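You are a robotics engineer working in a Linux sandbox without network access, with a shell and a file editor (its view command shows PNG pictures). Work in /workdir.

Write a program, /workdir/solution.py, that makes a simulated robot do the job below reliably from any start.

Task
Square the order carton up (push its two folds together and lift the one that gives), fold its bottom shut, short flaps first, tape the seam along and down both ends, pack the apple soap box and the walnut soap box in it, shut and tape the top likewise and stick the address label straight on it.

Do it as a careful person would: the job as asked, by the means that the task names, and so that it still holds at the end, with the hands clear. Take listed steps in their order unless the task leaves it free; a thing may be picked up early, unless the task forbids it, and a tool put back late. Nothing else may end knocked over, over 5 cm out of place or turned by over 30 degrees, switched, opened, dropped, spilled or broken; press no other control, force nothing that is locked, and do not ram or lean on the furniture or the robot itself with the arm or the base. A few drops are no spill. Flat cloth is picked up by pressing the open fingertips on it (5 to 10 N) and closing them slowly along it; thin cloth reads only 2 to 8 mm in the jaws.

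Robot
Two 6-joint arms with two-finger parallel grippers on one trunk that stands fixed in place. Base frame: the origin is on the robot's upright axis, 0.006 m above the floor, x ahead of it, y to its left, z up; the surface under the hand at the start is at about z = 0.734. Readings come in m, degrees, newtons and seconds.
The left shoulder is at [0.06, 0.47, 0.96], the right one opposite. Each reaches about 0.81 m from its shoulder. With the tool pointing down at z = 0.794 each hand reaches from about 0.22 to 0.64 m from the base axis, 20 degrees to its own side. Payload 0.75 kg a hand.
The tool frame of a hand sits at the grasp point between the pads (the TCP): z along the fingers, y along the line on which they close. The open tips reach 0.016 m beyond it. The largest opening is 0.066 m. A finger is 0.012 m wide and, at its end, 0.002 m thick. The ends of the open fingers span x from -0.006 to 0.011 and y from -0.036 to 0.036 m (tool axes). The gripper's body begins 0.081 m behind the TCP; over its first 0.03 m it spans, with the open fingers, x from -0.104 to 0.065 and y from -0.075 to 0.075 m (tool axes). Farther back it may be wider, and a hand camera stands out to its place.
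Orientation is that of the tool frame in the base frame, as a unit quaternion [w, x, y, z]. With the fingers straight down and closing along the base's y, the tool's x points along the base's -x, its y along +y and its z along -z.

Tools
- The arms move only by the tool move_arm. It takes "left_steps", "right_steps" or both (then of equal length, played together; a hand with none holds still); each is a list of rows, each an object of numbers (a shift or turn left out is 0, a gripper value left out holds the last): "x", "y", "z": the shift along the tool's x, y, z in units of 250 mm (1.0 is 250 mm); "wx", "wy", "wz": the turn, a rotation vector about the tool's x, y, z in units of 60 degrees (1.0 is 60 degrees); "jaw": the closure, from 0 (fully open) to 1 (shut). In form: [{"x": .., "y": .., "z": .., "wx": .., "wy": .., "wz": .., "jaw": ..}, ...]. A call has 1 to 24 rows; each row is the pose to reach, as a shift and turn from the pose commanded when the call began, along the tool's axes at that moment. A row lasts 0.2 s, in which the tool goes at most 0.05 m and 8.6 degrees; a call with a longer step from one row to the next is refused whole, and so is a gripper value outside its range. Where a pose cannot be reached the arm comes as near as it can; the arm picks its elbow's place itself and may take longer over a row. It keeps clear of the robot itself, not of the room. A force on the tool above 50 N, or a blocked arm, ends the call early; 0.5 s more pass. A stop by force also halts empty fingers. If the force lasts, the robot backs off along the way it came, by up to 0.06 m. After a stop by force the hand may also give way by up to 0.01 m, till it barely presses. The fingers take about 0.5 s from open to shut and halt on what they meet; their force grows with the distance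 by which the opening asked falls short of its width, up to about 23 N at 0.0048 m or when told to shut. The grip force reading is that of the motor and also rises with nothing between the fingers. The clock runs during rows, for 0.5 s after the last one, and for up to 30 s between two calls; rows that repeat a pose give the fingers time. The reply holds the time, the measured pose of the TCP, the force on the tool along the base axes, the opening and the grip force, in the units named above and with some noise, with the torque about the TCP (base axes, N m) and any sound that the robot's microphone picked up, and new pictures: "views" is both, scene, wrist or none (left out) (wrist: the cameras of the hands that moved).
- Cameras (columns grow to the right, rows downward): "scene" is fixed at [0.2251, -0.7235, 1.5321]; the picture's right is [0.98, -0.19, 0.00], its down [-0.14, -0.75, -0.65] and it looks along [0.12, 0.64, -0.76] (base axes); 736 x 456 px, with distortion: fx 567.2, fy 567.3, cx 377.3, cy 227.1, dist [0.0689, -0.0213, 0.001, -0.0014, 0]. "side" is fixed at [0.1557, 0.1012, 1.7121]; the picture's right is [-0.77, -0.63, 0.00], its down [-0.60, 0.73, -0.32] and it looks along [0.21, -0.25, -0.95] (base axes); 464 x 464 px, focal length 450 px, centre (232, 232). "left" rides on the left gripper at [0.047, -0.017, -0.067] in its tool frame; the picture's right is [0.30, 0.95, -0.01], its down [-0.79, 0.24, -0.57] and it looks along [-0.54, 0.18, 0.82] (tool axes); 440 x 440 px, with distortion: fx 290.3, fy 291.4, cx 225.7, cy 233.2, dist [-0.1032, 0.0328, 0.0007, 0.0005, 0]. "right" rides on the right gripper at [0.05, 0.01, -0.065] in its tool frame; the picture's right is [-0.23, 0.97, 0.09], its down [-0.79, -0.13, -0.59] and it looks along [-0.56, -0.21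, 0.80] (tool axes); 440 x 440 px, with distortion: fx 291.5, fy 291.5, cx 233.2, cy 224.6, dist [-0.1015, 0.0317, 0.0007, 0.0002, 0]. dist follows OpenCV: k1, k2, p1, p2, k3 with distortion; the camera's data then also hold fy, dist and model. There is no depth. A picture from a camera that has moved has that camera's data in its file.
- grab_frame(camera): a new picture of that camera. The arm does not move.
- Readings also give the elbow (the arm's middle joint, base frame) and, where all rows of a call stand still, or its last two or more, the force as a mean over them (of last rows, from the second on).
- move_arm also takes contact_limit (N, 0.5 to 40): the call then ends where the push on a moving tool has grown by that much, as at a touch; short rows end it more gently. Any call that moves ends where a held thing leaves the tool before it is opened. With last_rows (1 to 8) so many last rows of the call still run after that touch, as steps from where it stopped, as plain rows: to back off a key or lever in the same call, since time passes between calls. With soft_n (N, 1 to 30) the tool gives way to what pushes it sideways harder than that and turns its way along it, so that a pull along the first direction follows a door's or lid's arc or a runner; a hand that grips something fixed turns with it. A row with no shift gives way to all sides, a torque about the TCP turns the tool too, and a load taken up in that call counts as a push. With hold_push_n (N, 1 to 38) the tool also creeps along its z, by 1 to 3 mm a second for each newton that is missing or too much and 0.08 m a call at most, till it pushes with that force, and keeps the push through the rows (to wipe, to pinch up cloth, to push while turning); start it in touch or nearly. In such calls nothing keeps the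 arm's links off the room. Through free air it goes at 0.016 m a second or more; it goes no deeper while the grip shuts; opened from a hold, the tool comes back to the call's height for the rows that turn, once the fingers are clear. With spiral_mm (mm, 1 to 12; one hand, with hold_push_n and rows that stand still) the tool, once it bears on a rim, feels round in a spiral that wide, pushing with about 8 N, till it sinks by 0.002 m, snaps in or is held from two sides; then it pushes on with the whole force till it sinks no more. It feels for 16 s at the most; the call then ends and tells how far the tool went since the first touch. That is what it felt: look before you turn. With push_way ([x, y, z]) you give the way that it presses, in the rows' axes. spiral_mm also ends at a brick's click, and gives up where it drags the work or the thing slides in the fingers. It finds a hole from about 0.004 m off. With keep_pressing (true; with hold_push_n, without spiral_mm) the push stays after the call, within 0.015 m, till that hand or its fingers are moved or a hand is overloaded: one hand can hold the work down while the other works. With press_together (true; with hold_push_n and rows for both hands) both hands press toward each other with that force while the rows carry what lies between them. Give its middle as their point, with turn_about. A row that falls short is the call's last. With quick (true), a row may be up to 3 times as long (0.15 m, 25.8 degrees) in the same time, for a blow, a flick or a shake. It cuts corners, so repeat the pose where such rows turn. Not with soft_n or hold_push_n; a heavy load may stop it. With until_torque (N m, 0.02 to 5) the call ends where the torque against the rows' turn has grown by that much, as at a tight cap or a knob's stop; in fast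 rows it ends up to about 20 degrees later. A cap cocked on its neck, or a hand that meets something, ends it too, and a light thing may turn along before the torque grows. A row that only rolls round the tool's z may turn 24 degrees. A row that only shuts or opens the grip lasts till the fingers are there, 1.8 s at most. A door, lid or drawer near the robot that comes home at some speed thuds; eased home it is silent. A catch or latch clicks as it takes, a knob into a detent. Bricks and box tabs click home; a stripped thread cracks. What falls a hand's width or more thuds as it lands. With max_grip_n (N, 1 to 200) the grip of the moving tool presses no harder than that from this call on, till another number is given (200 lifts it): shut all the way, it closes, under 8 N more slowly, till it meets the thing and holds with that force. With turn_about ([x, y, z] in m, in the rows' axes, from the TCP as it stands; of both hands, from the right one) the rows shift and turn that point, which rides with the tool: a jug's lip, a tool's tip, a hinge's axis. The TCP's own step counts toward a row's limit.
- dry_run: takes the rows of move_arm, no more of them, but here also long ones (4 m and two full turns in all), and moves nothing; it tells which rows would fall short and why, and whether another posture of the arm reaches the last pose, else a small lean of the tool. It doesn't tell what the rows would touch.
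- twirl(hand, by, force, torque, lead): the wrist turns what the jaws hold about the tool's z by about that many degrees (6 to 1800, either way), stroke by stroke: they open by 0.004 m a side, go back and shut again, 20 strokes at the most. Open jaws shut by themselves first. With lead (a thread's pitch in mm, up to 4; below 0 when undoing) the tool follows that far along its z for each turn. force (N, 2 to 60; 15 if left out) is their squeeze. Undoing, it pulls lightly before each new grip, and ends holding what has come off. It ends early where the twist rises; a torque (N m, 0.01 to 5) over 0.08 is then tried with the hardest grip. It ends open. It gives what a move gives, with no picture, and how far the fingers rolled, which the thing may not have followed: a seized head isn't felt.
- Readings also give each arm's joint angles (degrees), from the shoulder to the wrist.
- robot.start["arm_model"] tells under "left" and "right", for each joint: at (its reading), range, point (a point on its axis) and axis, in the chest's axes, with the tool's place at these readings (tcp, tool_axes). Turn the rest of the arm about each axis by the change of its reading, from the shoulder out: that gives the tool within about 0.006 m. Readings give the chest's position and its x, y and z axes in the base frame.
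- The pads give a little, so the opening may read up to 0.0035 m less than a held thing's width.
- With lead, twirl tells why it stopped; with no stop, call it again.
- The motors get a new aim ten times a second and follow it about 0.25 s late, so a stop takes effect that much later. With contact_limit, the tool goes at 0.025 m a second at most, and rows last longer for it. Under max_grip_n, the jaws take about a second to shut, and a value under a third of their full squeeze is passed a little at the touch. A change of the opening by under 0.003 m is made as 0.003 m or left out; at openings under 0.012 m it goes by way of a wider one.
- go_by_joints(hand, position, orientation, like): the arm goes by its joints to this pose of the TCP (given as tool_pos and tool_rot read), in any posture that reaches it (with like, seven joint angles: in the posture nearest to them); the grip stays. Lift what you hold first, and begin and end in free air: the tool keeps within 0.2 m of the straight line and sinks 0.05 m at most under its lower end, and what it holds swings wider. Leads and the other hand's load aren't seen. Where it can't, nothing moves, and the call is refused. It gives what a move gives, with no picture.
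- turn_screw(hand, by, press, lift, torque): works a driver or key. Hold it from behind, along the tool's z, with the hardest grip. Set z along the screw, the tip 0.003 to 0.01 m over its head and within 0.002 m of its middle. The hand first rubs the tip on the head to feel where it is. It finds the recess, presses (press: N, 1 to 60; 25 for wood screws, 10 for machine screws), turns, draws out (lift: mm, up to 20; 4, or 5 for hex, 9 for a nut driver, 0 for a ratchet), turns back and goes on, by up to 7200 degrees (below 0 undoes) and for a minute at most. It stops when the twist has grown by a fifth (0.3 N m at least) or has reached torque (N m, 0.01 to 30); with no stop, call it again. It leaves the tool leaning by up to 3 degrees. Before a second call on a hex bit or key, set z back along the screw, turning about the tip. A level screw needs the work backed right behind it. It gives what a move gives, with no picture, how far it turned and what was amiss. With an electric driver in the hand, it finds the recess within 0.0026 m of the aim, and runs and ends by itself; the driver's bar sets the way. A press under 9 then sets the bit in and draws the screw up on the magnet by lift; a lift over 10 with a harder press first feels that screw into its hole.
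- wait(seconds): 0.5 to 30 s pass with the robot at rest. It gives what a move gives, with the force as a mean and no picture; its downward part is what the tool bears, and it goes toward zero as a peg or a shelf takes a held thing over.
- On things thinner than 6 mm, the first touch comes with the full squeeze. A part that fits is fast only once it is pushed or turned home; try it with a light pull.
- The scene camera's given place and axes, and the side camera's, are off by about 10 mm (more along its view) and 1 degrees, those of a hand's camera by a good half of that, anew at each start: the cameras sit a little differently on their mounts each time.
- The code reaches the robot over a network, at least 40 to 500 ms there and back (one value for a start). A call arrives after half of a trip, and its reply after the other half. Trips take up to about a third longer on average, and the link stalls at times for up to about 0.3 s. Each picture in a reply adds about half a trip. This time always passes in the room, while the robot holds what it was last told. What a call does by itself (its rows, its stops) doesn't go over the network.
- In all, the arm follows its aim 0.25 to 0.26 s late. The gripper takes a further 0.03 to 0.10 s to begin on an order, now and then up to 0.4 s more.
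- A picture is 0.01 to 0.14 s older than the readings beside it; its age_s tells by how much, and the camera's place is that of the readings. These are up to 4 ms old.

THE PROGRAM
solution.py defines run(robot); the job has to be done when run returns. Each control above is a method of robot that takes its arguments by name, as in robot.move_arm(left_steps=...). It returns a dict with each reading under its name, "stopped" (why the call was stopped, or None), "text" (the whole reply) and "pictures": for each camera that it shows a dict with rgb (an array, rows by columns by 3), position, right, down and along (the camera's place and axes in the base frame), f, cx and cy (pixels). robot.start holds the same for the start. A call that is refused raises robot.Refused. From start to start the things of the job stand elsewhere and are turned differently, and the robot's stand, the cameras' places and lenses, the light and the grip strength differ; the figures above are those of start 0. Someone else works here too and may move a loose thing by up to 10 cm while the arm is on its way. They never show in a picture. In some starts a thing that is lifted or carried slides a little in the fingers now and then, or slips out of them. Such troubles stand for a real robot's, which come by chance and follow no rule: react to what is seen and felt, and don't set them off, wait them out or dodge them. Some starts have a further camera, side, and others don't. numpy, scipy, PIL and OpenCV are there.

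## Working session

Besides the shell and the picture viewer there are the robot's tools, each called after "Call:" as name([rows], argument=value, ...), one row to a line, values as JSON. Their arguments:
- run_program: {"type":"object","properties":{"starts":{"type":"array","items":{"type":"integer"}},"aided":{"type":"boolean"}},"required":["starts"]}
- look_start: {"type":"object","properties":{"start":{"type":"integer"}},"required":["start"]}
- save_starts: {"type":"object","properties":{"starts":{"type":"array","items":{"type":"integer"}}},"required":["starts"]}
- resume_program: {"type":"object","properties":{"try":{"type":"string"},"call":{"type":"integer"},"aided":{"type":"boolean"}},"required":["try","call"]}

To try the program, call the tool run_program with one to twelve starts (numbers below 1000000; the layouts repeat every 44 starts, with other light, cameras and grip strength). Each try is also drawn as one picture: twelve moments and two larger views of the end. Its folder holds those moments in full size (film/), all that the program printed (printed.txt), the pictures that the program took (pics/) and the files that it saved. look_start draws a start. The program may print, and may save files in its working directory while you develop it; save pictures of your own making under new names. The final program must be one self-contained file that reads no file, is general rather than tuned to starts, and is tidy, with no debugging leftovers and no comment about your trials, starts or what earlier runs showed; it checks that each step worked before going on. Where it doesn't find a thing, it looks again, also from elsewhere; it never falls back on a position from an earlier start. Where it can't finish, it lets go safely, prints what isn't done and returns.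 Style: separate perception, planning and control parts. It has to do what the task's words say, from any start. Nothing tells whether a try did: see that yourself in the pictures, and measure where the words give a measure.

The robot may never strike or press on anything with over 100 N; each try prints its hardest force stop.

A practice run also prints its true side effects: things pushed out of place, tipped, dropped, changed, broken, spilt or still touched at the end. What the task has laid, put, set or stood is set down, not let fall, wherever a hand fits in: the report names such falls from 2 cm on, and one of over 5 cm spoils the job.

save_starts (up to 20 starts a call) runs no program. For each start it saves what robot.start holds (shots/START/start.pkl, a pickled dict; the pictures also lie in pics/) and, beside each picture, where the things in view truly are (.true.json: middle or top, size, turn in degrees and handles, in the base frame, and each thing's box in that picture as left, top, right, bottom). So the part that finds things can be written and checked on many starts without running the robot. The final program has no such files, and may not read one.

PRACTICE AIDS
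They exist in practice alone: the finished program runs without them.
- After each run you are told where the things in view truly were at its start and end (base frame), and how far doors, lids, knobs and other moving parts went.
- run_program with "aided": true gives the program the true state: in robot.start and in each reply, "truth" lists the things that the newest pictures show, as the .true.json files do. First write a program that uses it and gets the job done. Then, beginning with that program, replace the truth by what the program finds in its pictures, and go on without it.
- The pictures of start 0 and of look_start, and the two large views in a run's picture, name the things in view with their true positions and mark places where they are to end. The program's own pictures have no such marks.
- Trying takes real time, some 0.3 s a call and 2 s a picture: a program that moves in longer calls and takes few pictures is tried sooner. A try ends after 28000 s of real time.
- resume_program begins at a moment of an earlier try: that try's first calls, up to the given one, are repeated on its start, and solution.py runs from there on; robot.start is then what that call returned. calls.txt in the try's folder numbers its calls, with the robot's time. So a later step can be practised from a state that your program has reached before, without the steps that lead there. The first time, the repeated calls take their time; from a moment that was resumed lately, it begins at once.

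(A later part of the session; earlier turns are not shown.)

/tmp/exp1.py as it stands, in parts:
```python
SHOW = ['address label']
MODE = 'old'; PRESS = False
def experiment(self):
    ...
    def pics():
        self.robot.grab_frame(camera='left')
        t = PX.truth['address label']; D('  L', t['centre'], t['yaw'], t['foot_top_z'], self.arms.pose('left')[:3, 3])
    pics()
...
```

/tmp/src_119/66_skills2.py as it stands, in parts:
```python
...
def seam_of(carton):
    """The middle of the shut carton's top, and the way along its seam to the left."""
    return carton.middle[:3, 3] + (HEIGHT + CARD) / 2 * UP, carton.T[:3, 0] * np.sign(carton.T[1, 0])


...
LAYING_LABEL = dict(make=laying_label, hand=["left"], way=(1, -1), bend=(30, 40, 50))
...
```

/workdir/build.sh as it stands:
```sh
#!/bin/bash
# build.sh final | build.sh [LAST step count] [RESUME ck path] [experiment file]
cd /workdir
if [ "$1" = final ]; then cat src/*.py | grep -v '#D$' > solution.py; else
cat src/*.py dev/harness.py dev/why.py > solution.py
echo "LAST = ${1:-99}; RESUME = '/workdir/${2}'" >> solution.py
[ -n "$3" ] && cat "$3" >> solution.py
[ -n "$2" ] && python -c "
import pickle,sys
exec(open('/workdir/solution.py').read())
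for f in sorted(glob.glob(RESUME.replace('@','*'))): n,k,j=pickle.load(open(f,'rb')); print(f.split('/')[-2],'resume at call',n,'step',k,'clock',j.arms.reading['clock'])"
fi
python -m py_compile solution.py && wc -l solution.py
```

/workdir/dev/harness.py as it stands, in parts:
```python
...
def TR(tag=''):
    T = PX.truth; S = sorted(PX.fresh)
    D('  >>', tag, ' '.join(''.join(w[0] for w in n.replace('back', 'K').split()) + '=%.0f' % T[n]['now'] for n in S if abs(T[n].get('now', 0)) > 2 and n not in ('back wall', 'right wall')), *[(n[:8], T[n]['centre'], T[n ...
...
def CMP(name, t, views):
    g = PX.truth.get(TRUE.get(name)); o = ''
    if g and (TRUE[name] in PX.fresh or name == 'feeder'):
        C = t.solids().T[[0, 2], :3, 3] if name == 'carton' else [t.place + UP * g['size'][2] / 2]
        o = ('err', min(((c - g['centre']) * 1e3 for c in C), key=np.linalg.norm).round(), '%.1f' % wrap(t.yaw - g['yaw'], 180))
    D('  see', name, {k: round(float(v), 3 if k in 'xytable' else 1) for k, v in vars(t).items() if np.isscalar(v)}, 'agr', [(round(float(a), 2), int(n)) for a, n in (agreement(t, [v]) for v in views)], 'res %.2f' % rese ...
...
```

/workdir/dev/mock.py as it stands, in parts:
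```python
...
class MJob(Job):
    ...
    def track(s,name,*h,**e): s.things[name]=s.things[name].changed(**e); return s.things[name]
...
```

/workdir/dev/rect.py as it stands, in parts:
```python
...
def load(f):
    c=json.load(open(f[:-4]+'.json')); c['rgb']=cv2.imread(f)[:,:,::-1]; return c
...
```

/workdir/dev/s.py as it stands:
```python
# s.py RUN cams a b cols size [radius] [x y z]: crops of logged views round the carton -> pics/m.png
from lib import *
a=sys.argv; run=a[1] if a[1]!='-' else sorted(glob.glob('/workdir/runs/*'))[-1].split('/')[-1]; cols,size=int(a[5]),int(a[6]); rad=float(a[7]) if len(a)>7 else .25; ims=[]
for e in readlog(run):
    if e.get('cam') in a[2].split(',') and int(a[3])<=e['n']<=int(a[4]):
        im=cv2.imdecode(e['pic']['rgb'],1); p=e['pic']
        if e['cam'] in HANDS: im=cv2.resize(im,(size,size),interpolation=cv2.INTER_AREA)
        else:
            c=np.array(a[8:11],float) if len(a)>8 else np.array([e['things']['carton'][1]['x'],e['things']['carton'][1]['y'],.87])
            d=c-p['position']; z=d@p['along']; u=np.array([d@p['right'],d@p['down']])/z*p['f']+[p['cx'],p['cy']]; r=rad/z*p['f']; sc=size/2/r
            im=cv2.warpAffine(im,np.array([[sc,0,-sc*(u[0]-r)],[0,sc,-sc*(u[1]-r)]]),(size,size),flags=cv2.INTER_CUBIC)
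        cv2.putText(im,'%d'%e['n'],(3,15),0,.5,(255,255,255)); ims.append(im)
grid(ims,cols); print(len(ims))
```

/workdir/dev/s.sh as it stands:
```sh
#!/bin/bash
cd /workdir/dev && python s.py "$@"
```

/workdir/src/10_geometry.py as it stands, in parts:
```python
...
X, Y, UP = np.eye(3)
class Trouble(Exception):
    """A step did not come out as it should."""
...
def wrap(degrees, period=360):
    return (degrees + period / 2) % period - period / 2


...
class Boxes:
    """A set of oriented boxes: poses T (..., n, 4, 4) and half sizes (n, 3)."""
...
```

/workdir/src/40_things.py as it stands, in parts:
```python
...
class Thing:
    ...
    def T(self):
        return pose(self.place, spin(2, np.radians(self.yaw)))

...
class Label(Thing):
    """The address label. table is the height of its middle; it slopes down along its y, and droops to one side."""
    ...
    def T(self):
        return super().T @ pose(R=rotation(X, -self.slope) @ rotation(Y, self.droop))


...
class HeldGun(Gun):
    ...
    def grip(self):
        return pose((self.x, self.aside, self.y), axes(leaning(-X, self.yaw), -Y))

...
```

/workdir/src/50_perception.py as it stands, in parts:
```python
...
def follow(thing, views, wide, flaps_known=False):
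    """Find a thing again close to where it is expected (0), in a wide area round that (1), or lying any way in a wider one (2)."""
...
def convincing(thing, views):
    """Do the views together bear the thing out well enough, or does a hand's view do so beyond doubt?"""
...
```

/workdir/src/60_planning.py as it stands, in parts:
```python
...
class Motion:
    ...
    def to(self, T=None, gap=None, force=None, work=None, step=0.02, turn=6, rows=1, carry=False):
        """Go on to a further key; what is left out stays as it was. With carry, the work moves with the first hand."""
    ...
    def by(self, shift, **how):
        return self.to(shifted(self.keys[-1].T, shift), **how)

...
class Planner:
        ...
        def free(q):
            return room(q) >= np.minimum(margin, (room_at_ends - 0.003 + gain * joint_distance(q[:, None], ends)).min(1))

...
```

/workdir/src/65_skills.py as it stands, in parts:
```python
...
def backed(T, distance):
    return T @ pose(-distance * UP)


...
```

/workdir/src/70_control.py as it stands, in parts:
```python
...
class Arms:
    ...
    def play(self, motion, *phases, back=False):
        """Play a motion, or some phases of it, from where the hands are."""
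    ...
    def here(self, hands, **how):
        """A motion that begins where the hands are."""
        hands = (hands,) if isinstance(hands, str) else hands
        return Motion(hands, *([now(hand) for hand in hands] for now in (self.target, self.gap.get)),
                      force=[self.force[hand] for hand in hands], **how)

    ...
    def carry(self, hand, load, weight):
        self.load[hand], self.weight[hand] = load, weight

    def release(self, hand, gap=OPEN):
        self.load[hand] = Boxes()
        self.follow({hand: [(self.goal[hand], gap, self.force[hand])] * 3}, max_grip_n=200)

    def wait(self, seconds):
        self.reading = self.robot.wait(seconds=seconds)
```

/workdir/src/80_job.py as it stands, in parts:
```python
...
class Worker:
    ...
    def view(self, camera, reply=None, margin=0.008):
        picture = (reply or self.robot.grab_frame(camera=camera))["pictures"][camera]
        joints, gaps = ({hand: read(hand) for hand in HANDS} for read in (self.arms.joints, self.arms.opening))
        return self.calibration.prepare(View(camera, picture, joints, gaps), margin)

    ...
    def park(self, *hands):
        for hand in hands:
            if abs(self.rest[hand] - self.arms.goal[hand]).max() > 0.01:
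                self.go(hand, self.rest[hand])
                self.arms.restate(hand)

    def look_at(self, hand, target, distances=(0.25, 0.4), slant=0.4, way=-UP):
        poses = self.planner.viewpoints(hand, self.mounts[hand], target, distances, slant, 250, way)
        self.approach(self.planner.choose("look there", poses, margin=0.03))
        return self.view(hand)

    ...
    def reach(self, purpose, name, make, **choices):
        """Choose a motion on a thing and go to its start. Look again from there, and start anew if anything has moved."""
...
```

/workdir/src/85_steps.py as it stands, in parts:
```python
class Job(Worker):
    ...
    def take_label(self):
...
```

Call:
resume_program(try="129_start2204", call=634, aided=true)

```text
start 2204: the program ran to its end; ended at 1382 s after 56 calls; force stops 0; side effects: none; picture: runs/136_start2204/film.png
truly, at the start (base frame, m): order carton middle [0.444, -0.098, 0.743], turned -96.0 degrees; apple soap box middle [0.364, 0.225, 0.756], turned -89.0 degrees; order carton inside top [0.4, -0.093, 0.82], turned -96.0 degrees; walnut soap box middle [0.363, 0.118, 0.756], turned -19.0 degrees; address label middle [0.542, 0.126, 0.816], turned -69.0 degrees; order carton left bottom flap middle [0.363, -0.054, 0.75], turned to 0.0 degrees (shut 90.0, open 0.0); order carton front bottom flap middle [0.356, -0.089, 0.743], turned to 0.0 degrees (shut 90.0, open 0.0); order carton left wall middle [0.448, -0.063, 0.75], turned to 2.0 degrees (shut 90.0, open 0.0); order carton back bottom flap middle [0.34, -0.238, 0.752], turned to 0.0 degrees (shut 90.0, open 0.0); order carton back wall middle [0.428, -0.247, 0.752], turned to 178.0 degrees (shut 90.0, open 0.0); order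 carton right bottom flap middle [0.34, -0.273, 0.746], turned to -0.0 degrees (shut 90.0, open 0.0); order carton left top flap middle [0.532, -0.072, 0.75], turned to 0.0 degrees (shut 90.0, open 0.0); order carton front top flap middle [0.532, -0.108, 0.743], turned to 0.0 degrees (shut 90.0, open 0.0); order carton right wall middle [0.424, -0.282, 0.746], turned to 2.0 degrees (shut 90.0, open 0.0); label feeder middle [0.566, 0.135, 0.779], turned -69.0 degrees; order carton back top flap middle [0.516, -0.257, 0.752], turned to 0.0 degrees (shut 90.0, open 0.0)
truly, at the end (base frame, m): order carton middle [0.446, 0.0, 0.794], turned -49.0 degrees; address label middle [0.386, -0.05, 0.846], turned -139.0 degrees; order carton front top flap middle [0.418, -0.025, 0.844], turned to 90.3 degrees (shut 90.0, open 0.0); order carton left top flap middle [0.343, 0.003, 0.839], turned to 92.2 degrees (shut 90.0, open 0.0); order carton back top flap middle [0.364, -0.081, 0.844], turned to 90.3 degrees (shut 90.0, open 0.0); order carton right top flap middle [0.438, -0.109, 0.839], turned to 92.5 degrees (shut 90.0, open 0.0); order carton left wall middle [0.317, 0.031, 0.794], turned to 87.5 degrees (shut 90.0, open 0.0); order carton back wall middle [0.335, -0.106, 0.794], turned to 92.5 degrees (shut 90.0, open 0.0); order carton right wall middle [0.465, -0.137, 0.794], turned to 87.5 degrees (shut 90.0, open 0.0); label feeder middle [0.566, 0.135, 0.779], turned -69.0 degrees; carton leaflet middle [0.778, -0.275, 0.874], turned -85.0 degrees
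truly, parts that move: order carton left bottom flap turns from 90 (shut) to 0 (open) degrees: 0 at the start, 0 to 0 on the way, 0 at the end; order carton front bottom flap turns from 90 (shut) to 0 (open) degrees: 0 at the start, 0 to 0 on the way, 0 at the end; order carton left wall turns from 90 (shut) to 0 (open) degrees: 2 at the start, 2 to 87.5 on the way, 87.5 at the end; order carton back bottom flap turns from 90 (shut) to 0 (open) degrees: 0 at the start, 0 to 0 on the way, 0 at the end; order carton back wall turns from 90 (shut) to 0 (open) degrees: 178 at the start, 92.5 to 178 on the way, 92.5 at the end; order carton right bottom flap turns from 90 (shut) to 0 (open) degrees: -0 at the start, -0 to -0 on the way, -0 at the end; order carton left top flap turns from 90 (shut) to 0 (open) degrees: 0 at the start, 0 to 92.3 on the way, 92.2 at the end; order carton front top flap turns from 90 (shut) to 0 (open) degrees: 0 at the start, 0 to 90.4 on the way, 90.3 at the end
clock 1382 calls 690 cpu 3 MB 220
```

```bash
cd /workdir; grep "  L " runs/136_start2204/dbg.txt; dev/s.sh 136_start2204 left 650 720 6 300 >/dev/null
```

```text
669 1369s   L [0.423, -0.104, 0.859] -132.0 [0.846, 0.873] [ 0.39  -0.053  0.871]
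670 1369s   L [0.423, -0.104, 0.859] -132.0 [0.846, 0.873] [ 0.39  -0.053  0.871]
672 1372s   L [0.42, -0.102, 0.856] -132.0 [0.846, 0.866] [ 0.389 -0.052  0.871]
674 1373s   L [0.418, -0.098, 0.859] -132.0 [0.846, 0.872] [ 0.388 -0.049  0.878]
676 1374s   L [0.416, -0.093, 0.861] -134.0 [0.846, 0.876] [ 0.386 -0.043  0.88 ]
678 1375s   L [0.413, -0.088, 0.862] -134.0 [0.846, 0.878] [ 0.383 -0.038  0.882]
680 1376s   L [0.41, -0.084, 0.864] -135.0 [0.846, 0.881] [ 0.382 -0.035  0.887]
682 1377s   L [0.407, -0.08, 0.865] -136.0 [0.846, 0.885] [ 0.381 -0.03   0.89 ]
684 1378s   L [0.404, -0.074, 0.867] -137.0 [0.846, 0.888] [ 0.38  -0.025  0.893]
686 1379s   L [0.402, -0.069, 0.868] -138.0 [0.846, 0.891] [ 0.378 -0.02   0.896]
688 1380s   L [0.397, -0.064, 0.879] -139.0 [0.846, 0.912] [ 0.377 -0.018  0.914]
690 1382s   L [0.386, -0.05, 0.846] -139.0 [0.846, 0.846] [ 0.377 -0.018  0.936]
```

View /workdir/pics/m.png

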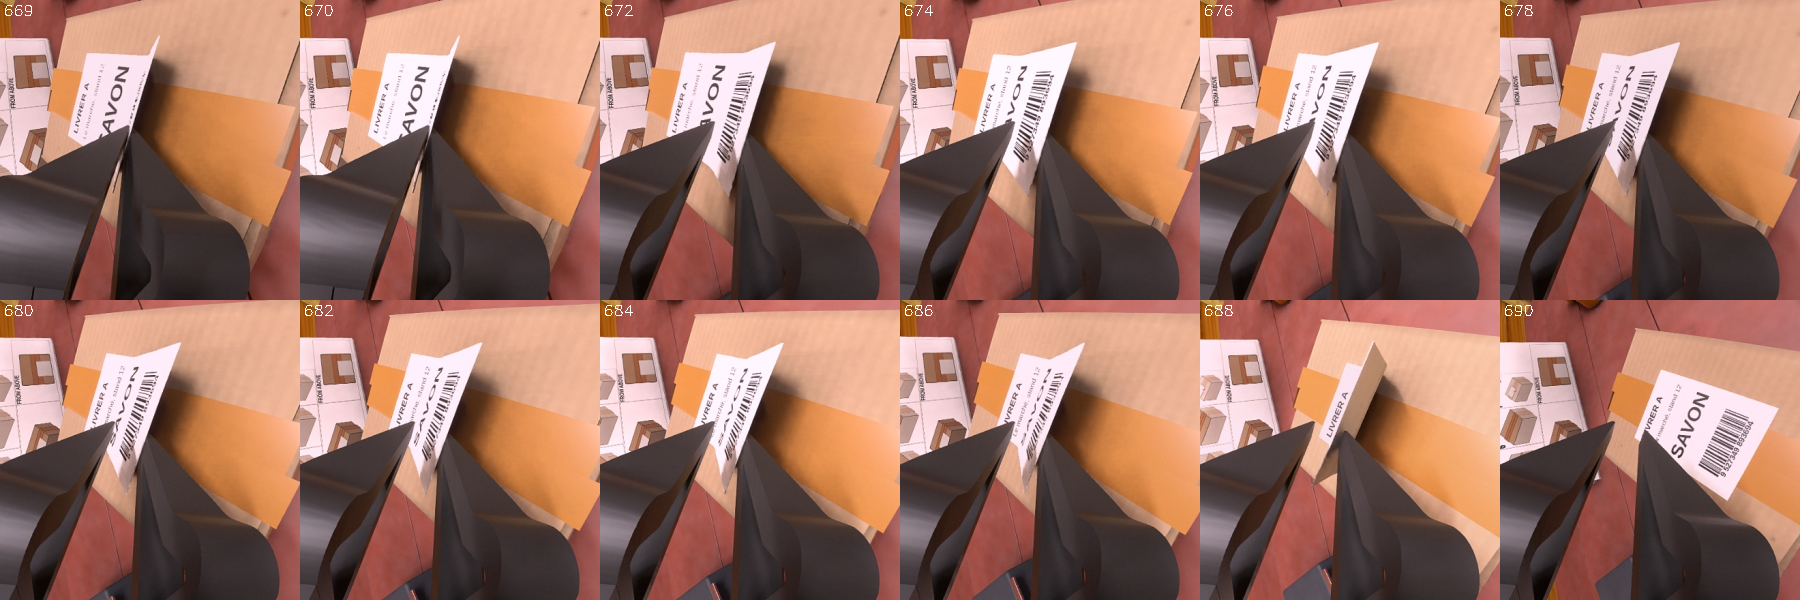

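```bash
cd /workdir
dev/e.sh <<'EOF'
sub(66,'''    """The label's free end comes down first, and the rest is lowered after it. Phases: down; fingers off."""''',
'''    """The label's free end comes down first, and the rest is lowered after it. The fingers are drawn off level, since
    a pull upward would peel it off again. Phases: down; fingers off."""''')
sub(66,'''    return motion.to(backed(motion.keys[-1].T[0], 0.04), step=0.005).by(0.04 * UP)''','''    return motion.by(-0.04 * way * ahead, step=0.004).by(0.07 * UP)''')
cut(85,'''    def lay_label(self):''','''        choice = self.reach("lay the label''','''    def lower_label(self):
        """The right hand holds the label's far end down while the left fingers come off its glue."""
''')
sub(85,'''        self.arms.carry("left", Boxes(), 0)
        self.arms.play(motion, 1)
        self.arms.play(press, 1)

    def press_label(self):
        self.park("left")
''','''        label = self.arms.load["left"]
        self.arms.carry("left", Boxes(), 0)
        self.arms.play(motion, 1)
        self.arms.grip("left")  # till the label is seen on the carton, it may have stayed on a finger
        self.arms.carry("left", label, 0)
        self.arms.play(press, 1)

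    def label_on_top(self):
        """The label as it lies on the carton, if it does."""
        self.park("left")
        self.look_at("right", seam_of(self.things["carton"])[0], (0.24, 0.3), 0.1)
        carton = self.track("carton", "right")
        x, y, top = seam_of(carton)[0]
        label = follow(Label(x, y, carton.yaw + 90, top), self.views, wide=0)
        CMP("label", label, self.views)  #D
        return label if convincing(label, self.views) else None

    def lay_label(self):
        for _ in range(3):
            if self.pinch is not None and self.label_on_top():
                return self.arms.release("left")
            if self.arms.free("left"):
                self.take_label()
            self.lower_label()
        raise Trouble("the label doesn't stay on the carton")

    def press_label(self):
''')
cut(85,'''        top, ahead = seam_of(self.things["carton"])
        self.look_at("right", top, (0.24, 0.3), 0.1)''','''            raise Trouble("the label doesn't lie straight''','''        label = self.label_on_top()
        self.park("right")
        if not label or abs(wrap(label.yaw - self.things["carton"].yaw, 90)) > 6:
''')
EOF
sed -n '/def take_label/,$p' src/85_steps.py; cat dev/mock.py; grep -n "class Gun" -A32 src/40_things.py
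```

```text
    def take_label(self):
        self.track("carton")
        self.bring(LABEL_STATION)
        self.park("right")
        motion = self.reach("take the label", "feeder", **TAKING_LABEL)
        self.arms.play(motion, 0)
        self.arms.true_up(["left"])
        self.arms.grip("left")
        self.arms.play(motion, 1)
        self.pinch = label_grip(motion.choice["swing"], motion.choice["roll"])
        self.arms.carry("left", Label.local_solids.at(inverse(self.pinch) @ about(0 * X, X, -SAG) @ pose(Label.length / 2 * Y)), 0)

    def measure_label(self, bend):
        """The right hand looks how the label sits in the left one, which holds it at this slope."""
        tool = self.arms.pose("left")
        T = self.arms.load["left"].at(tool).T[0]
        expected = Label(*T[:2, 3], azimuth(T[:3, 0]), T[2, 3]).changed(slope=bend + SAG)
        variants = [variant.changed(droop=droop) for variant in turned(expected, 24, 4) for droop in spread(8, 8)]
        for _ in range(3):
            views = [self.look_at("right", T[:3, 3], (0.2, 0.3), 0.15, unit(-T[:3, 2] - UP))] + self.look()
            label = locate(variants, views, (0.02, 0.02), 0.005, table=0.005, slope=6, droop=6)
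            CMP("label", label, views)  #D
            if resemblance(label, views) > 0.4:
                self.pinch = inverse(label.changed(droop=0).T @ pose(-Label.length / 2 * Y, rotation(X, label.slope - bend))) @ tool
                return
        self.arms.release("left")
        raise Trouble("the label is not in the hand")

    def lower_label(self):
        """The right hand holds the label's far end down while the left fingers come off its glue."""
        choice = self.reach("lay the label on the carton", "carton", grip=[self.pinch], **LAYING_LABEL).choice
        self.measure_label(choice["bend"])
        carton = self.track("carton", "right")
        motion = laying_label(carton, **dict(choice, grip=self.pinch))
        self.arms.start(motion)
        self.arms.play(motion, 0)
        spots = [(0.045 * choice["way"], 0.04), (0.025 * choice["way"], 0.04)]
        presses = alternatives(carton=[carton], hand=["right"], spots=[spots], **PRESSING)
        press = self.planner.choose("hold the label down", presses, ["carton"])
        self.approach(press)
        self.arms.play(press, 0)
        label = self.arms.load["left"]
        self.arms.carry("left", Boxes(), 0)
        self.arms.play(motion, 1)
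        self.arms.grip("left")  # till the label is seen on the carton, it may have stayed on a finger
        self.arms.carry("left", label, 0)
        self.arms.play(press, 1)

    def label_on_top(self):
        """The label as it lies on the carton, if it does."""
        self.park("left")
        self.look_at("right", seam_of(self.things["carton"])[0], (0.24, 0.3), 0.1)
        carton = self.track("carton", "right")
        x, y, top = seam_of(carton)[0]
        label = follow(Label(x, y, carton.yaw + 90, top), self.views, wide=0)
        CMP("label", label, self.views)  #D
        return label if convincing(label, self.views) else None

    def lay_label(self):
        for _ in range(3):
            if self.pinch is not None and self.label_on_top():
                return self.arms.release("left")
            if self.arms.free("left"):
                self.take_label()
            self.lower_label()
        raise Trouble("the label doesn't stay on the carton")

    def press_label(self):
        spots = [(way * along, gap) for way, gap in ((1, 0.018), (-1, 0.052)) for along in spread(0.048, 0.016)]
        self.arms.play(self.reach("press the label on", "carton", hand=["right"], spots=[spots], **PRESSING))
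        label = self.label_on_top()
        self.park("right")
        if not label or abs(wrap(label.yaw - self.things["carton"].yaw, 90)) > 6:
            raise Trouble("the label doesn't lie straight on the carton")
from mockbot import *
from multiprocessing import Pool
import traceback,lib
LL=pickle.load(open('/workdir/dev/layouts.pkl','rb'))
class MJob(Job):
    def look(s,*h,**k): return []
    def view(s,c,*a,**k): return Job.view(s,c,*a,**k) if a else None
    def track(s,name,*h,**e): s.things[name]=s.things[name].changed(**e); return s.things[name]
    def survey(s):
        for n in SEARCHES: s.things[n]=SEARCHES[n][0].changed(**dict(zip(('x','y','yaw','table'),LL[s.s][n])))
        s.planner.table_edge=pose((min(t.solids().corners()[...,0].min() for t in s.things.values())-.01,0,0)); s.park(*HANDS)
exec(open('/workdir/dev/mock_more.py').read())
def one(a):
    s,first,last=a; L=[]; t0=time.time(); lib.D=lambda *x:L.append(' '.join(str(list(y.values()) if isinstance(y,dict) else np.round(y,2) if isinstance(y,(float,list,np.ndarray)) else y) for y in x))
    if first:
        try: j=pickle.load(open(f'/tmp/mock_{s}_{first}.pkl','rb'))
        except FileNotFoundError: return f'{s} no state'
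    else: j=MJob(Bot(s)); j.s=s
    j.carried=getattr(j,"carried",{})
    try:
        for k,(w,step) in list(enumerate(j.steps()))[first:last]:
            import os
            if os.path.exists(f'/tmp/mock_{s}_{k+1}.pkl'): os.remove(f'/tmp/mock_{s}_{k+1}.pkl')
            step(); pickle.dump(j,open(f'/tmp/mock_{s}_{k+1}.pkl','wb'))
    except Trouble as e: L.append('TROUBLE %d '%k+str(e)); pickle.dump(j,open(f'/tmp/fail_{s}.pkl','wb'))
    except Exception: L.append(traceback.format_exc())
    if os.environ.get('G'): L=[l for l in L if re.search(os.environ['G']+'|TROUBLE|Trace',l)]
    return f'{s:2d} {j.robot.d["clock"]:.0f}s cpu{time.time()-t0:.0f} '+' | '.join(L).replace("'","").replace('np.float64','')
if __name__=='__main__':
    import os; first,last=map(int,sys.argv[1:3])
    for r in Pool(2).imap(one,[(s,first,last) for s in (list(map(int,sys.argv[3:])) or range(40))]): print(r)
185:class Gun(Thing):
186-    """The tape gun, lying on its side plate. Its x runs from the handle's end to the roller."""
187-
188-    tint, tinted = ((-3, -0.7), (-0.9, 0.3), (0, 9)), 0  # it is glossy, and known by its shape
189-    roll, roller = np.array([(0.0393, 0.0104, 0.029), (0.141, -0.049, 0.029)])
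190-    hold, drag = (-0.05, -0.0173, 0.018), 3.0
191-    breadth, gap, squeeze, weight = 0.022, 0.05, 200, 3.5
192-    handle = Boxes.spanning((-0.152, -0.022, -0.0285, -0.0061, 0.015, 0.041))
193-    local_solids = (Boxes(pose(roll - 0.003 * UP, spin(2, np.radians([0, 60, 120]))), np.array([(0.047, 0.027, 0.025)] * 3))
194-                    + handle + Boxes.spanning((0.11, 0.152, -0.06, -0.022, 0, 0.053)))
195-    local_outline = Outline.joined([Outline.circle(roll + 0.0235 * UP, 0.0535, 40), Outline.circle(roll + 0.0245 * UP, 0.0371, 36),
196-                                    Outline.circle(roll + 0.028 * UP, 0.0138, 10), Outline.circle(roller + 0.027 * UP, 0.0125, 10),
197-                                    Outline.box(handle.half[0], 0.006).at(handle.T[0])])
198-
199-    def patches(self):
200-        """On the red handle and the red hub."""
201-        return Outline.joined([Outline.line((-0.145, -0.0175, 0.035), (-0.05, -0.0175, 0.035), 8),
202-                               Outline.circle(self.roll + 0.025 * UP, 0.022, 8)]).at(self.T).points
203-
204-
205-class HeldGun(Gun):
206-    """The tape gun in the hand. The tool holds its handle at x and aside, y above the side plate, leaning back by yaw."""
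207-
208-    tool, aside = np.eye(4), -0.0173
209-
210-    def __init__(self, yaw):
211-        self.x, self.y, self.yaw = -0.038, 0.029, yaw
212-
213-    @property
214-    def grip(self):
215-        return pose((self.x, self.aside, self.y), axes(leaning(-X, self.yaw), -Y))
216-
217-    @property
```

```bash
cd /workdir && cat dev/mock_more.py && cat > /tmp/exp2.py <<'EOF'
SHOW = ['address label']
def experiment(self):
    self.take_label()
    choice = self.reach("lay the label on the carton", "carton", grip=[self.pinch], **LAYING_LABEL).choice
    a = self.arms
    label = a.load['left']; a.carry('left', Boxes(), 0)
    a.play(a.here('left').by(0.004 * UP, gap=0.016, rows=4).by(-0.04 * choice['way'] * seam_of(self.things['carton'])[1], step=0.004).by(0.03 * UP))
    a.wait(3)
    a.grip('left'); a.carry('left', label, 0)
    self.view('left'); TR()
    self.lay_label()
    self.press_label()
EOF
./build.sh 0 'runs/129_start2204/ck_11.pkl' /tmp/exp2.py
```

```text
Arms.pose=Arms.target
def _grip(s,hand,force=200):
    s.follow({hand: [(s.goal[hand], 0.0, s.force[hand])] * 6}); return .022 if force==200 and hand=='right' else .053 if force<20 else .001
MJob.holds=lambda *a:True
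MJob.notice_changes=lambda s:False
lib.with_flaps_found=lambda c,f,v:c
lib.follow=lambda t,v,wide:t
MJob.measure_gun=lambda s:s.look_at("left", apply(s.held.changed(tool=s.arms.pose("right")).T, Gun.roll), (0.25,0.34),0.15, unit(-seam_of(s.things["carton"])[1] - 0.75 * s.held.changed(tool=s.arms.pose("right")).T[:3, 2] - 0.7 * UP))
MJob.views=[]
lib.STEP=[0]
def _packed(s,name): s.look_at("left", s.things["carton"].place, (0.3, 0.36), 0.04); return True
MJob.packed=_packed
def _ml(s,bend):
    T = s.arms.load["left"].at(s.arms.pose("left")).T[0]; s.look_at("right", T[:3, 3], (0.2, 0.3), 0.15, unit(-T[:3, 2] - UP))
MJob.measure_label=_ml
lib.convincing=lambda *a:True
def _ta(s,name,motion,**e):
    t=Job.track_after(s,name,motion,**e); r=np.random.default_rng(s.s+int(os.environ.get('R',0))*100+int(s.robot.d['clock']))
    if motion.make is squaring: t=t.moved(r.uniform(.02,.075)*t.T[:3,0],r.normal(-1,1)).changed(corner=86)
    else: t=t.moved(r.normal(0,.003,2),r.normal(0,1))
    s.things[name]=t; return t
MJob.track_after=_ta
lib.shows_tape=lambda *a:True
if os.environ.get('N'):
    _rng=np.random.default_rng(int(os.environ['N']))
    def _track(s,name,*h,**e):
        t=s.things[name].changed(**e); old=getattr(t,'noise',{}); new={}
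        if type(t) is Carton:
            new=dict(x=_rng.normal(0,.003),y=_rng.normal(0,.003),yaw=_rng.normal(0,1),table=_rng.normal(0,.0005))
            if not t.strips: new.update({f'flap{k}':_rng.normal(0,2.) for k in range(4)})
            if not t.strips and not t.below: new['corner']=_rng.normal(-2,1.5)
        s.things[name]=t.changed(noise=new,**{k:getattr(t,k)+v-old.get(k,0)*(k not in 'xyaw') for k,v in new.items()}); return s.things[name]
    MJob.track=_track
MJob.in_place=lambda *a:True
if os.environ.get('TRAV'):
    _go=Worker.go
    def _gogo(s,hand,q,gap=None):
        rec=[]; f=s.arms.follow; s.arms.follow=lambda t,**k:(rec.extend(t[hand]),f(t,**k)); q0,g0=s.arms.goal[hand],s.arms.gap[hand]; t0=time.time()
        try: _go(s,hand,q,gap)
        finally: del s.arms.follow
        if rec:
            Q=np.array([q0]+[r[0] for r in rec]); G=np.array([g0]+[r[1] for r in rec]); u=np.arange(0,len(Q)-.99,.25); I=lambda v:np.interp(u,np.arange(len(Q)),v)
            room=s.arms.models[hand].boxes(np.transpose([I(v) for v in Q.T]),I(G),load=s.arms.load[hand]).clearance(s.planner.obstacles([hand]))
            open(os.environ['TRAV'],'a').write('%f %f %f %d %f %d\n'%(room[0],room[-1],room.min(),len(rec),time.time()-t0,s.s))
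    MJob.go=_gogo
129_start2204 resume at call 634 step 11 clock 1308.2
3002 solution.py
```

Call:
resume_program(try="129_start2204", call=634, aided=true)

```text
start 2204: the program ran to its end; ended at 1480 s after 84 calls; force stops 0; side effects: none; picture: runs/137_start2204/film.png
truly, at the start (base frame, m): order carton middle [0.444, -0.098, 0.743], turned -96.0 degrees; apple soap box middle [0.364, 0.225, 0.756], turned -89.0 degrees; order carton inside top [0.4, -0.093, 0.82], turned -96.0 degrees; walnut soap box middle [0.363, 0.118, 0.756], turned -19.0 degrees; address label middle [0.542, 0.126, 0.816], turned -69.0 degrees; order carton left bottom flap middle [0.363, -0.054, 0.75], turned to 0.0 degrees (shut 90.0, open 0.0); order carton front bottom flap middle [0.356, -0.089, 0.743], turned to 0.0 degrees (shut 90.0, open 0.0); order carton left wall middle [0.448, -0.063, 0.75], turned to 2.0 degrees (shut 90.0, open 0.0); order carton back bottom flap middle [0.34, -0.238, 0.752], turned to 0.0 degrees (shut 90.0, open 0.0); order carton back wall middle [0.428, -0.247, 0.752], turned to 178.0 degrees (shut 90.0, open 0.0); order carton right bottom flap middle [0.34, -0.273, 0.746], turned to -0.0 degrees (shut 90.0, open 0.0); order carton left top flap middle [0.532, -0.072, 0.75], turned to 0.0 degrees (shut 90.0, open 0.0); order carton front top flap middle [0.532, -0.108, 0.743], turned to 0.0 degrees (shut 90.0, open 0.0); order carton right wall middle [0.424, -0.282, 0.746], turned to 2.0 degrees (shut 90.0, open 0.0); label feeder middle [0.566, 0.135, 0.779], turned -69.0 degrees; order carton back top flap middle [0.516, -0.257, 0.752], turned to 0.0 degrees (shut 90.0, open 0.0)
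truly, at the end (base frame, m): order carton middle [0.461, -0.053, 0.794], turned -41.0 degrees; address label middle [0.412, -0.109, 0.846], turned -131.0 degrees; red tape gun middle [0.494, -0.533, 0.77], turned -5.0 degrees; order carton back wall middle [0.365, -0.173, 0.794], turned to 92.6 degrees (shut 90.0, open 0.0)
truly, parts that move: order carton left bottom flap turns from 90 (shut) to 0 (open) degrees: 0 at the start, 0 to 0 on the way, 0 at the end; order carton front bottom flap turns from 90 (shut) to 0 (open) degrees: 0 at the start, 0 to 0 on the way, 0 at the end; order carton left wall turns from 90 (shut) to 0 (open) degrees: 2 at the start, 2 to 87.5 on the way, 87.4 at the end; order carton back bottom flap turns from 90 (shut) to 0 (open) degrees: 0 at the start, 0 to 0 on the way, 0 at the end; order carton back wall turns from 90 (shut) to 0 (open) degrees: 178 at the start, 92.5 to 178 on the way, 92.6 at the end; order carton right bottom flap turns from 90 (shut) to 0 (open) degrees: -0 at the start, -0 to -0 on the way, -0 at the end; order carton left top flap turns from 90 (shut) to 0 (open) degrees: 0 at the start, 0 to 92.3 on the way, 92.3 at the end; order carton front top flap turns from 90 (shut) to 0 (open) degrees: 0 at the start, 0 to 90.4 on the way, 90.4 at the end
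clock 1480 calls 718 cpu 7 MB 252
```

```bash
cd /workdir; cut -c1-250 runs/137_start2204/dbg.txt | sed "s/'below.*strips': 1.0//"; dev/s.sh 137_start2204 left,right 650 820 6 300 >/dev/null; cat dev/why.py
```

```text
635 1308s   see carton {'x': 0.42, 'y': -0.102, 'yaw': 139.4, 'table': 0.739, } agr [(0.71, 247)] res 0.82 err [-8.  3. -2.] 0.4
635 1308s take the label {'hand': 'left', 'bend': 20, 'swing': -25, 'roll': -1} 1.587
639 1318s   see feeder {'x': 0.559, 'y': 0.139, 'yaw': -68.8, 'table': 0.739} agr [(0.81, 153), (0.56, 104)] res 0.93 err [-7.  4. -2.] 0.2
648 1332s lay the label on the carton {'hand': 'left', 'way': -1, 'bend': 40} 0.388
653 1350s   see carton {'x': 0.419, 'y': -0.102, 'yaw': 139.3, 'table': 0.739, } agr [(0.62, 247)] res 0.81 err [-8.  3. -2.] 0.3
661 1364s   >>  Ktf=90 ftf=90 ltf=92 lw=88 rtf=93 ('address ', [0.415, -0.096, 0.963], -130.0, 51)
668 1375s   see carton {'x': 0.42, 'y': -0.103, 'yaw': 139.5, 'table': 0.739, } agr [(0.69, 112), (0.55, 176)] res 0.88 err [-8.  2. -2.] 0.5
668 1375s   see label {'x': 0.421, 'y': -0.084, 'yaw': 229.8, 'table': 0.844} agr [(0.19, 4), (0.27, 96)] res 0.29 err [ 138. -555. -106.] 51.8
668 1375s lay the label on the carton {'hand': 'left', 'way': -1, 'bend': 40} 0.563
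671 1383s   see carton {'x': 0.421, 'y': -0.104, 'yaw': 139.1, 'table': 0.739, } agr [(0.68, 112)] res 0.74 err [-7.  1. -2.] 0.1
678 1390s   see label {'x': 0.443, 'y': -0.121, 'yaw': -131.5, 'table': 0.932, 'slope': 50.6, 'droop': -0.1} agr [(0.94, 77), (0.0, 0)] res 1.00 err [-4. -0.  1.] 0.5
680 1390s   see carton {'x': 0.421, 'y': -0.104, 'yaw': 139.9, 'table': 0.739, } agr [(0.65, 79), (0.53, 130)] res 0.71 err [-8.  3. -2.] 0.9
696 1425s   see carton {'x': 0.417, 'y': -0.1, 'yaw': 139.6, 'table': 0.739, } agr [(0.68, 102), (0.61, 177)] res 0.86 err [-8.  4. -2.] 0.6
696 1425s   see label {'x': 0.417, 'y': -0.096, 'yaw': 229.4, 'table': 0.844} agr [(0.0, 0), (0.94, 96)] res 1.00 err [-6.  2. -2.] 0.4
697 1427s press the label on {'hand': 'right', 'lean': 22, 'toward': -1, 'roll': 1} 0.047
700 1429s   see carton {'x': 0.417, 'y': -0.1, 'yaw': 139.0, 'table': 0.739, } agr [(0.64, 60), (0.47, 50)] res 0.60 err [-9.  5. -2.] -0.0
716 1474s   see carton {'x': 0.407, 'y': -0.111, 'yaw': 139.4, 'table': 0.739, } agr [(0.7, 123), (0.6, 156)] res 0.81 err [-7.  3. -2.] 0.4
716 1474s   see label {'x': 0.407, 'y': -0.107, 'yaw': 229.6, 'table': 0.844} agr [(0.87, 47), (0.89, 96)] res 1.00 err [-5.  2. -2.] 0.6
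from collections import Counter
PARTS = 'motor rail d405 bracket cam'.split()
def why1(P, m, without=(), margin=0.005):
    if not np.isfinite(P.postures(m)):
        for k, h in enumerate(m.hands):
            qs = [P.arms.models[h].backward(m.series('T')[:, k], f) for f in (0, 1)]; q = max(qs, key=lambda q: (headroom(q) > 3).sum()); r = headroom(q); i = r.argmin()
            if r[i] <= 3: return h[0] + (' reach' if not np.isfinite(q[i]).all() or q[i, 2] < .48 else ' j%d' % np.minimum(q[i] - LIMITS[:, 0], LIMITS[:, 1] - q[i]).argmin()) + ' p%d' % m.keys[i].phase
        return 'jump'
    obs = {n: t.solids() for n, t in P.things.items() if n not in without}; obs.update(stand=STAND, room=ROOM_WALLS, around=m.around); g = m.gaps(); W = []
    for k, h in enumerate(m.hands):
        ld = m.load.get(h, P.arms.load[h]); l0 = Boxes() if len(m.keys[0].work.half) else ld; whole, body = (P.arms.models[h].boxes(m.q[k], g[:, k], t, ld if t else l0) for t in (1, 0)); W.append(whole)
        for n, o, b, mg in [(n, o, whole, margin) for n, o in obs.items()] + [('table', Boxes.spanning((0, 1, -1.2, 1, 0.5, P.things["carton"].table)), body, margin), ('work', m.work(), body, 0)] + [(o, P.arms.boxes(o), body, margin) for o in HANDS if o not in (*m.hands, *without)]:
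            c = b.clearance(o)
            if c.min() < mg:
                j = np.argmin([b[i:i + 1].clearance(o).min() for i in range(len(b.half))]); nf = 8 if b is whole else 4
                return '%s %s-%s p%d' % (h[0], (PARTS + ['finger'] * nf + ['load'] * len((ld if b is whole else l0).half) + ['upper'] * 2 + ['fore'] * 3 + ['wrist'])[j], n, m.keys[c.argmin()].phase)
    if len(W) == 2 and W[0].clearance(W[1]).min() - .005 < margin: return 'arms p%d' % m.keys[W[0].clearance(W[1]).argmin()].phase
    for n, o in obs.items():
        c = m.work().clearance(o, .03)
        if c.min() < min(.008, c[0] - .002): return 'work-%s p%d' % (n, m.keys[c.argmin()].phase)
    return 'ok'
def why(P, motions, without=(), margin=0.005): return Counter(why1(P, m, without, margin) for m in motions).most_common(30)
_choose = Planner.choose
def choose(s, purpose, motions, without=(), margin=0.005):
    motions = list(motions)
    try: return _choose(s, purpose, motions, without, margin)
    except Trouble: D('WHY', purpose, str(why(s, motions[::len(motions) // 150 + 1], without, margin)[:5])); raise
Planner.choose = choose
_options = Planner.options
def whyalone(P, make, name, thing, styles, **c): return [why(P, alternatives(make, thing, styles=[{h: s} for s in styles], **{k: v[:2] for k, v in c.items()}), (name, *HANDS)) for h in HANDS]
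def options(s, name, thing, make, **c):
    L = list(_options(s, name, thing, make, **c))
    if not L and 'styles' in c and sys._getframe(1).f_code.co_name == 'reach': D('WHY alone', str([w[:4] for w in whyalone(s, make, name, thing, **c)]))
    return L
Planner.options = options
def WHYST(st, P, carton, goal, way):
    if not os.environ.get('WHY'): return '-'
    for c, sk in [(goal, s) for s in st.skills] + [(carton, dict(way, goal=[goal]))]:
        if st.cost(P, c, [sk]) == np.inf:
            n = 'feeder' if sk is TAKING_LABEL else 'carton'; P = P.given(carton=c); c = P.things[n]; sk = dict(sk); make = sk.pop('make'); L = list(_options(P, n, c, make, **sk))
            return make.__name__ + str(why(P, L, (n, *HANDS))[:3] if L else [w[:3] for w in whyalone(P, make, 'carton', c, **sk) if 'ok' not in dict(w)])
_route = Planner.route
def route(s, hand, goal, gap, **k):
    try: return _route(s, hand, goal, gap, **k)
    except Trouble:
        for q in (s.arms.goal[hand], goal):
            b = s.arms.models[hand].boxes(q, gap, load=s.arms.load[hand]); obs = {n: t.solids() for n, t in s.things.items()}; obs.update(stand=STAND, other=s.arms.boxes(OTHER[hand]))
            D('WHY route', np.degrees(q).round(), str({n: round(float(b.clearance(o)), 3) for n, o in obs.items() if b.clearance(o) < .04}))
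        if os.environ.get('WHY'): pickle.dump((s, hand, goal, gap), open('/tmp/route.pkl', 'wb'))
        raise
Planner.route = route
```

View /workdir/pics/m.png

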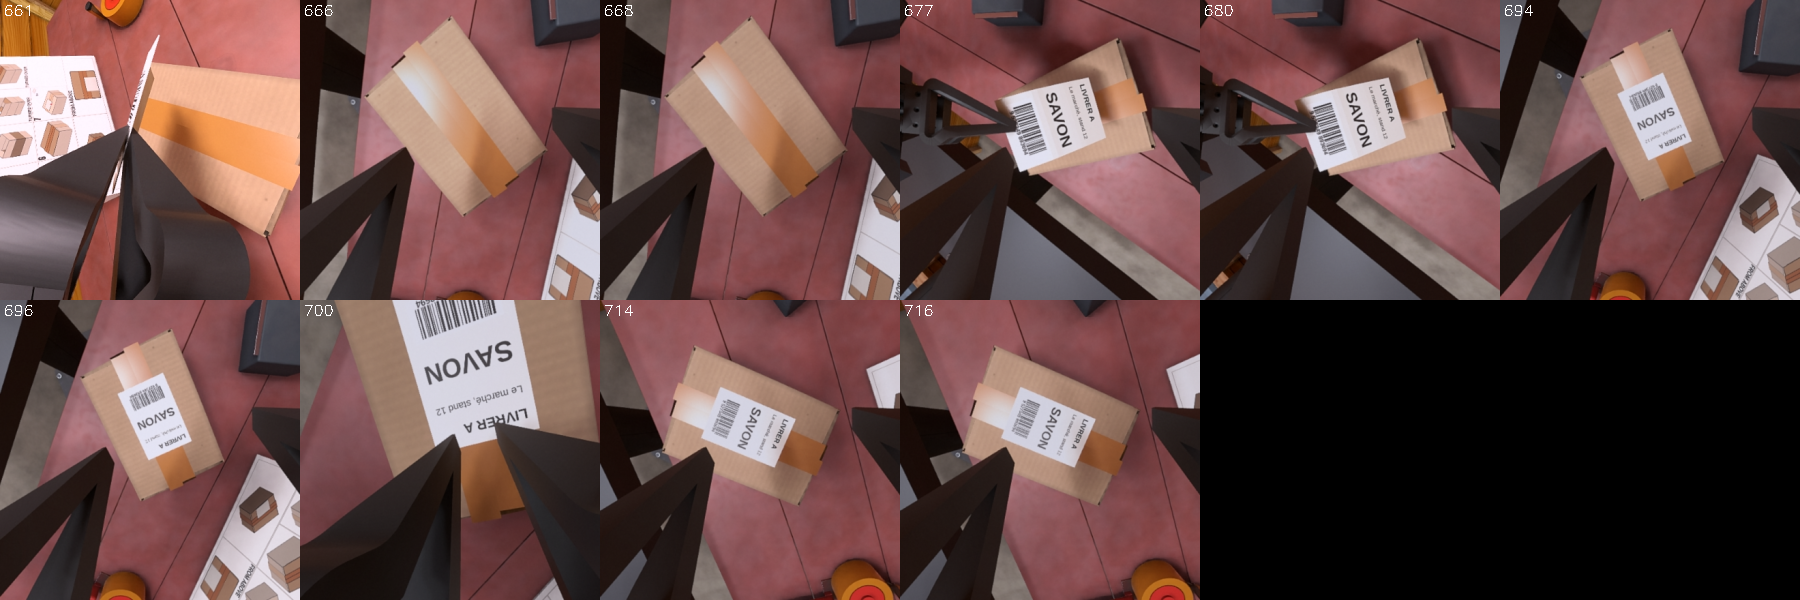

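```bash
cd /workdir && sed -i "s/MODE = 'old'; PRESS = False/MODE = 'flat'; PRESS = True/; s/self.arms.pose('left')\[:3, 3\])/self.arms.pose('left')[:3, 3], PX.truth['order carton']['centre'], self.arms.pose('right')[:3, 3])/" /tmp/exp1.py && ./build.sh 0 'runs/129_start2204/ck_11.pkl' /tmp/exp1.py
```

```text
129_start2204 resume at call 634 step 11 clock 1308.2
3019 solution.py
```

Call:
resume_program(try="129_start2204", call=634, aided=true)

```text
start 2204: the program ran to its end; ended at 1388 s after 55 calls; force stops 0; side effects: order label is still touched; picture: runs/138_start2204/film.png
truly, at the start (base frame, m): order carton middle [0.444, -0.098, 0.743], turned -96.0 degrees; apple soap box middle [0.364, 0.225, 0.756], turned -89.0 degrees; order carton inside top [0.4, -0.093, 0.82], turned -96.0 degrees; walnut soap box middle [0.363, 0.118, 0.756], turned -19.0 degrees; address label middle [0.542, 0.126, 0.816], turned -69.0 degrees; order carton left bottom flap middle [0.363, -0.054, 0.75], turned to 0.0 degrees (shut 90.0, open 0.0); order carton front bottom flap middle [0.356, -0.089, 0.743], turned to 0.0 degrees (shut 90.0, open 0.0); order carton left wall middle [0.448, -0.063, 0.75], turned to 2.0 degrees (shut 90.0, open 0.0); order carton back bottom flap middle [0.34, -0.238, 0.752], turned to 0.0 degrees (shut 90.0, open 0.0); order carton back wall middle [0.428, -0.247, 0.752], turned to 178.0 degrees (shut 90.0, open 0.0); order carton right bottom flap middle [0.34, -0.273, 0.746], turned to -0.0 degrees (shut 90.0, open 0.0); order carton left top flap middle [0.532, -0.072, 0.75], turned to 0.0 degrees (shut 90.0, open 0.0); order carton front top flap middle [0.532, -0.108, 0.743], turned to 0.0 degrees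 (shut 90.0, open 0.0); order carton right wall middle [0.424, -0.282, 0.746], turned to 2.0 degrees (shut 90.0, open 0.0); label feeder middle [0.566, 0.135, 0.779], turned -69.0 degrees; order carton back top flap middle [0.516, -0.257, 0.752], turned to 0.0 degrees (shut 90.0, open 0.0)
truly, at the end (base frame, m): order carton middle [0.474, -0.044, 0.794], turned -41.0 degrees; address label middle [0.419, -0.098, 0.846], turned -132.0 degrees; order carton back top flap middle [0.403, -0.135, 0.844], turned to 90.4 degrees (shut 90.0, open 0.0); order carton right top flap middle [0.481, -0.153, 0.839], turned to 92.6 degrees (shut 90.0, open 0.0); order carton front top flap middle [0.449, -0.073, 0.844], turned to 90.4 degrees (shut 90.0, open 0.0); order carton left top flap middle [0.371, -0.054, 0.839], turned to 92.3 degrees (shut 90.0, open 0.0); order carton back wall middle [0.378, -0.164, 0.794], turned to 92.5 degrees (shut 90.0, open 0.0); order carton right wall middle [0.51, -0.177, 0.794], turned to 87.5 degrees (shut 90.0, open 0.0); order carton left wall middle [0.341, -0.031, 0.794], turned to 87.5 degrees (shut 90.0, open 0.0); label feeder middle [0.566, 0.135, 0.779], turned -69.0 degrees; carton leaflet middle [0.778, -0.275, 0.874], turned -85.0 degrees; red tape gun middle [0.494, -0.533, 0.77], turned -5.0 degrees
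truly, parts that move: order carton left bottom flap turns from 90 (shut) to 0 (open) degrees: 0 at the start, 0 to 89.7 on the way, 89.7 at the end; order carton front bottom flap turns from 90 (shut) to 0 (open) degrees: 0 at the start, 0 to 0 on the way, 0 at the end; order carton left wall turns from 90 (shut) to 0 (open) degrees: 2 at the start, 2 to 87.5 on the way, 87.5 at the end; order carton back bottom flap turns from 90 (shut) to 0 (open) degrees: 0 at the start, 0 to 0 on the way, 0 at the end; order carton back wall turns from 90 (shut) to 0 (open) degrees: 178 at the start, 92.5 to 178 on the way, 92.5 at the end; order carton right bottom flap turns from 90 (shut) to 0 (open) degrees: -0 at the start, -0 to -0 on the way, -0 at the end; order carton left top flap turns from 90 (shut) to 0 (open) degrees: 0 at the start, 0 to 92.3 on the way, 92.3 at the end; order carton front top flap turns from 90 (shut) to 0 (open) degrees: 0 at the start, 0 to 90.4 on the way, 90.4 at the end
clock 1388 calls 689 cpu 4 MB 224
```

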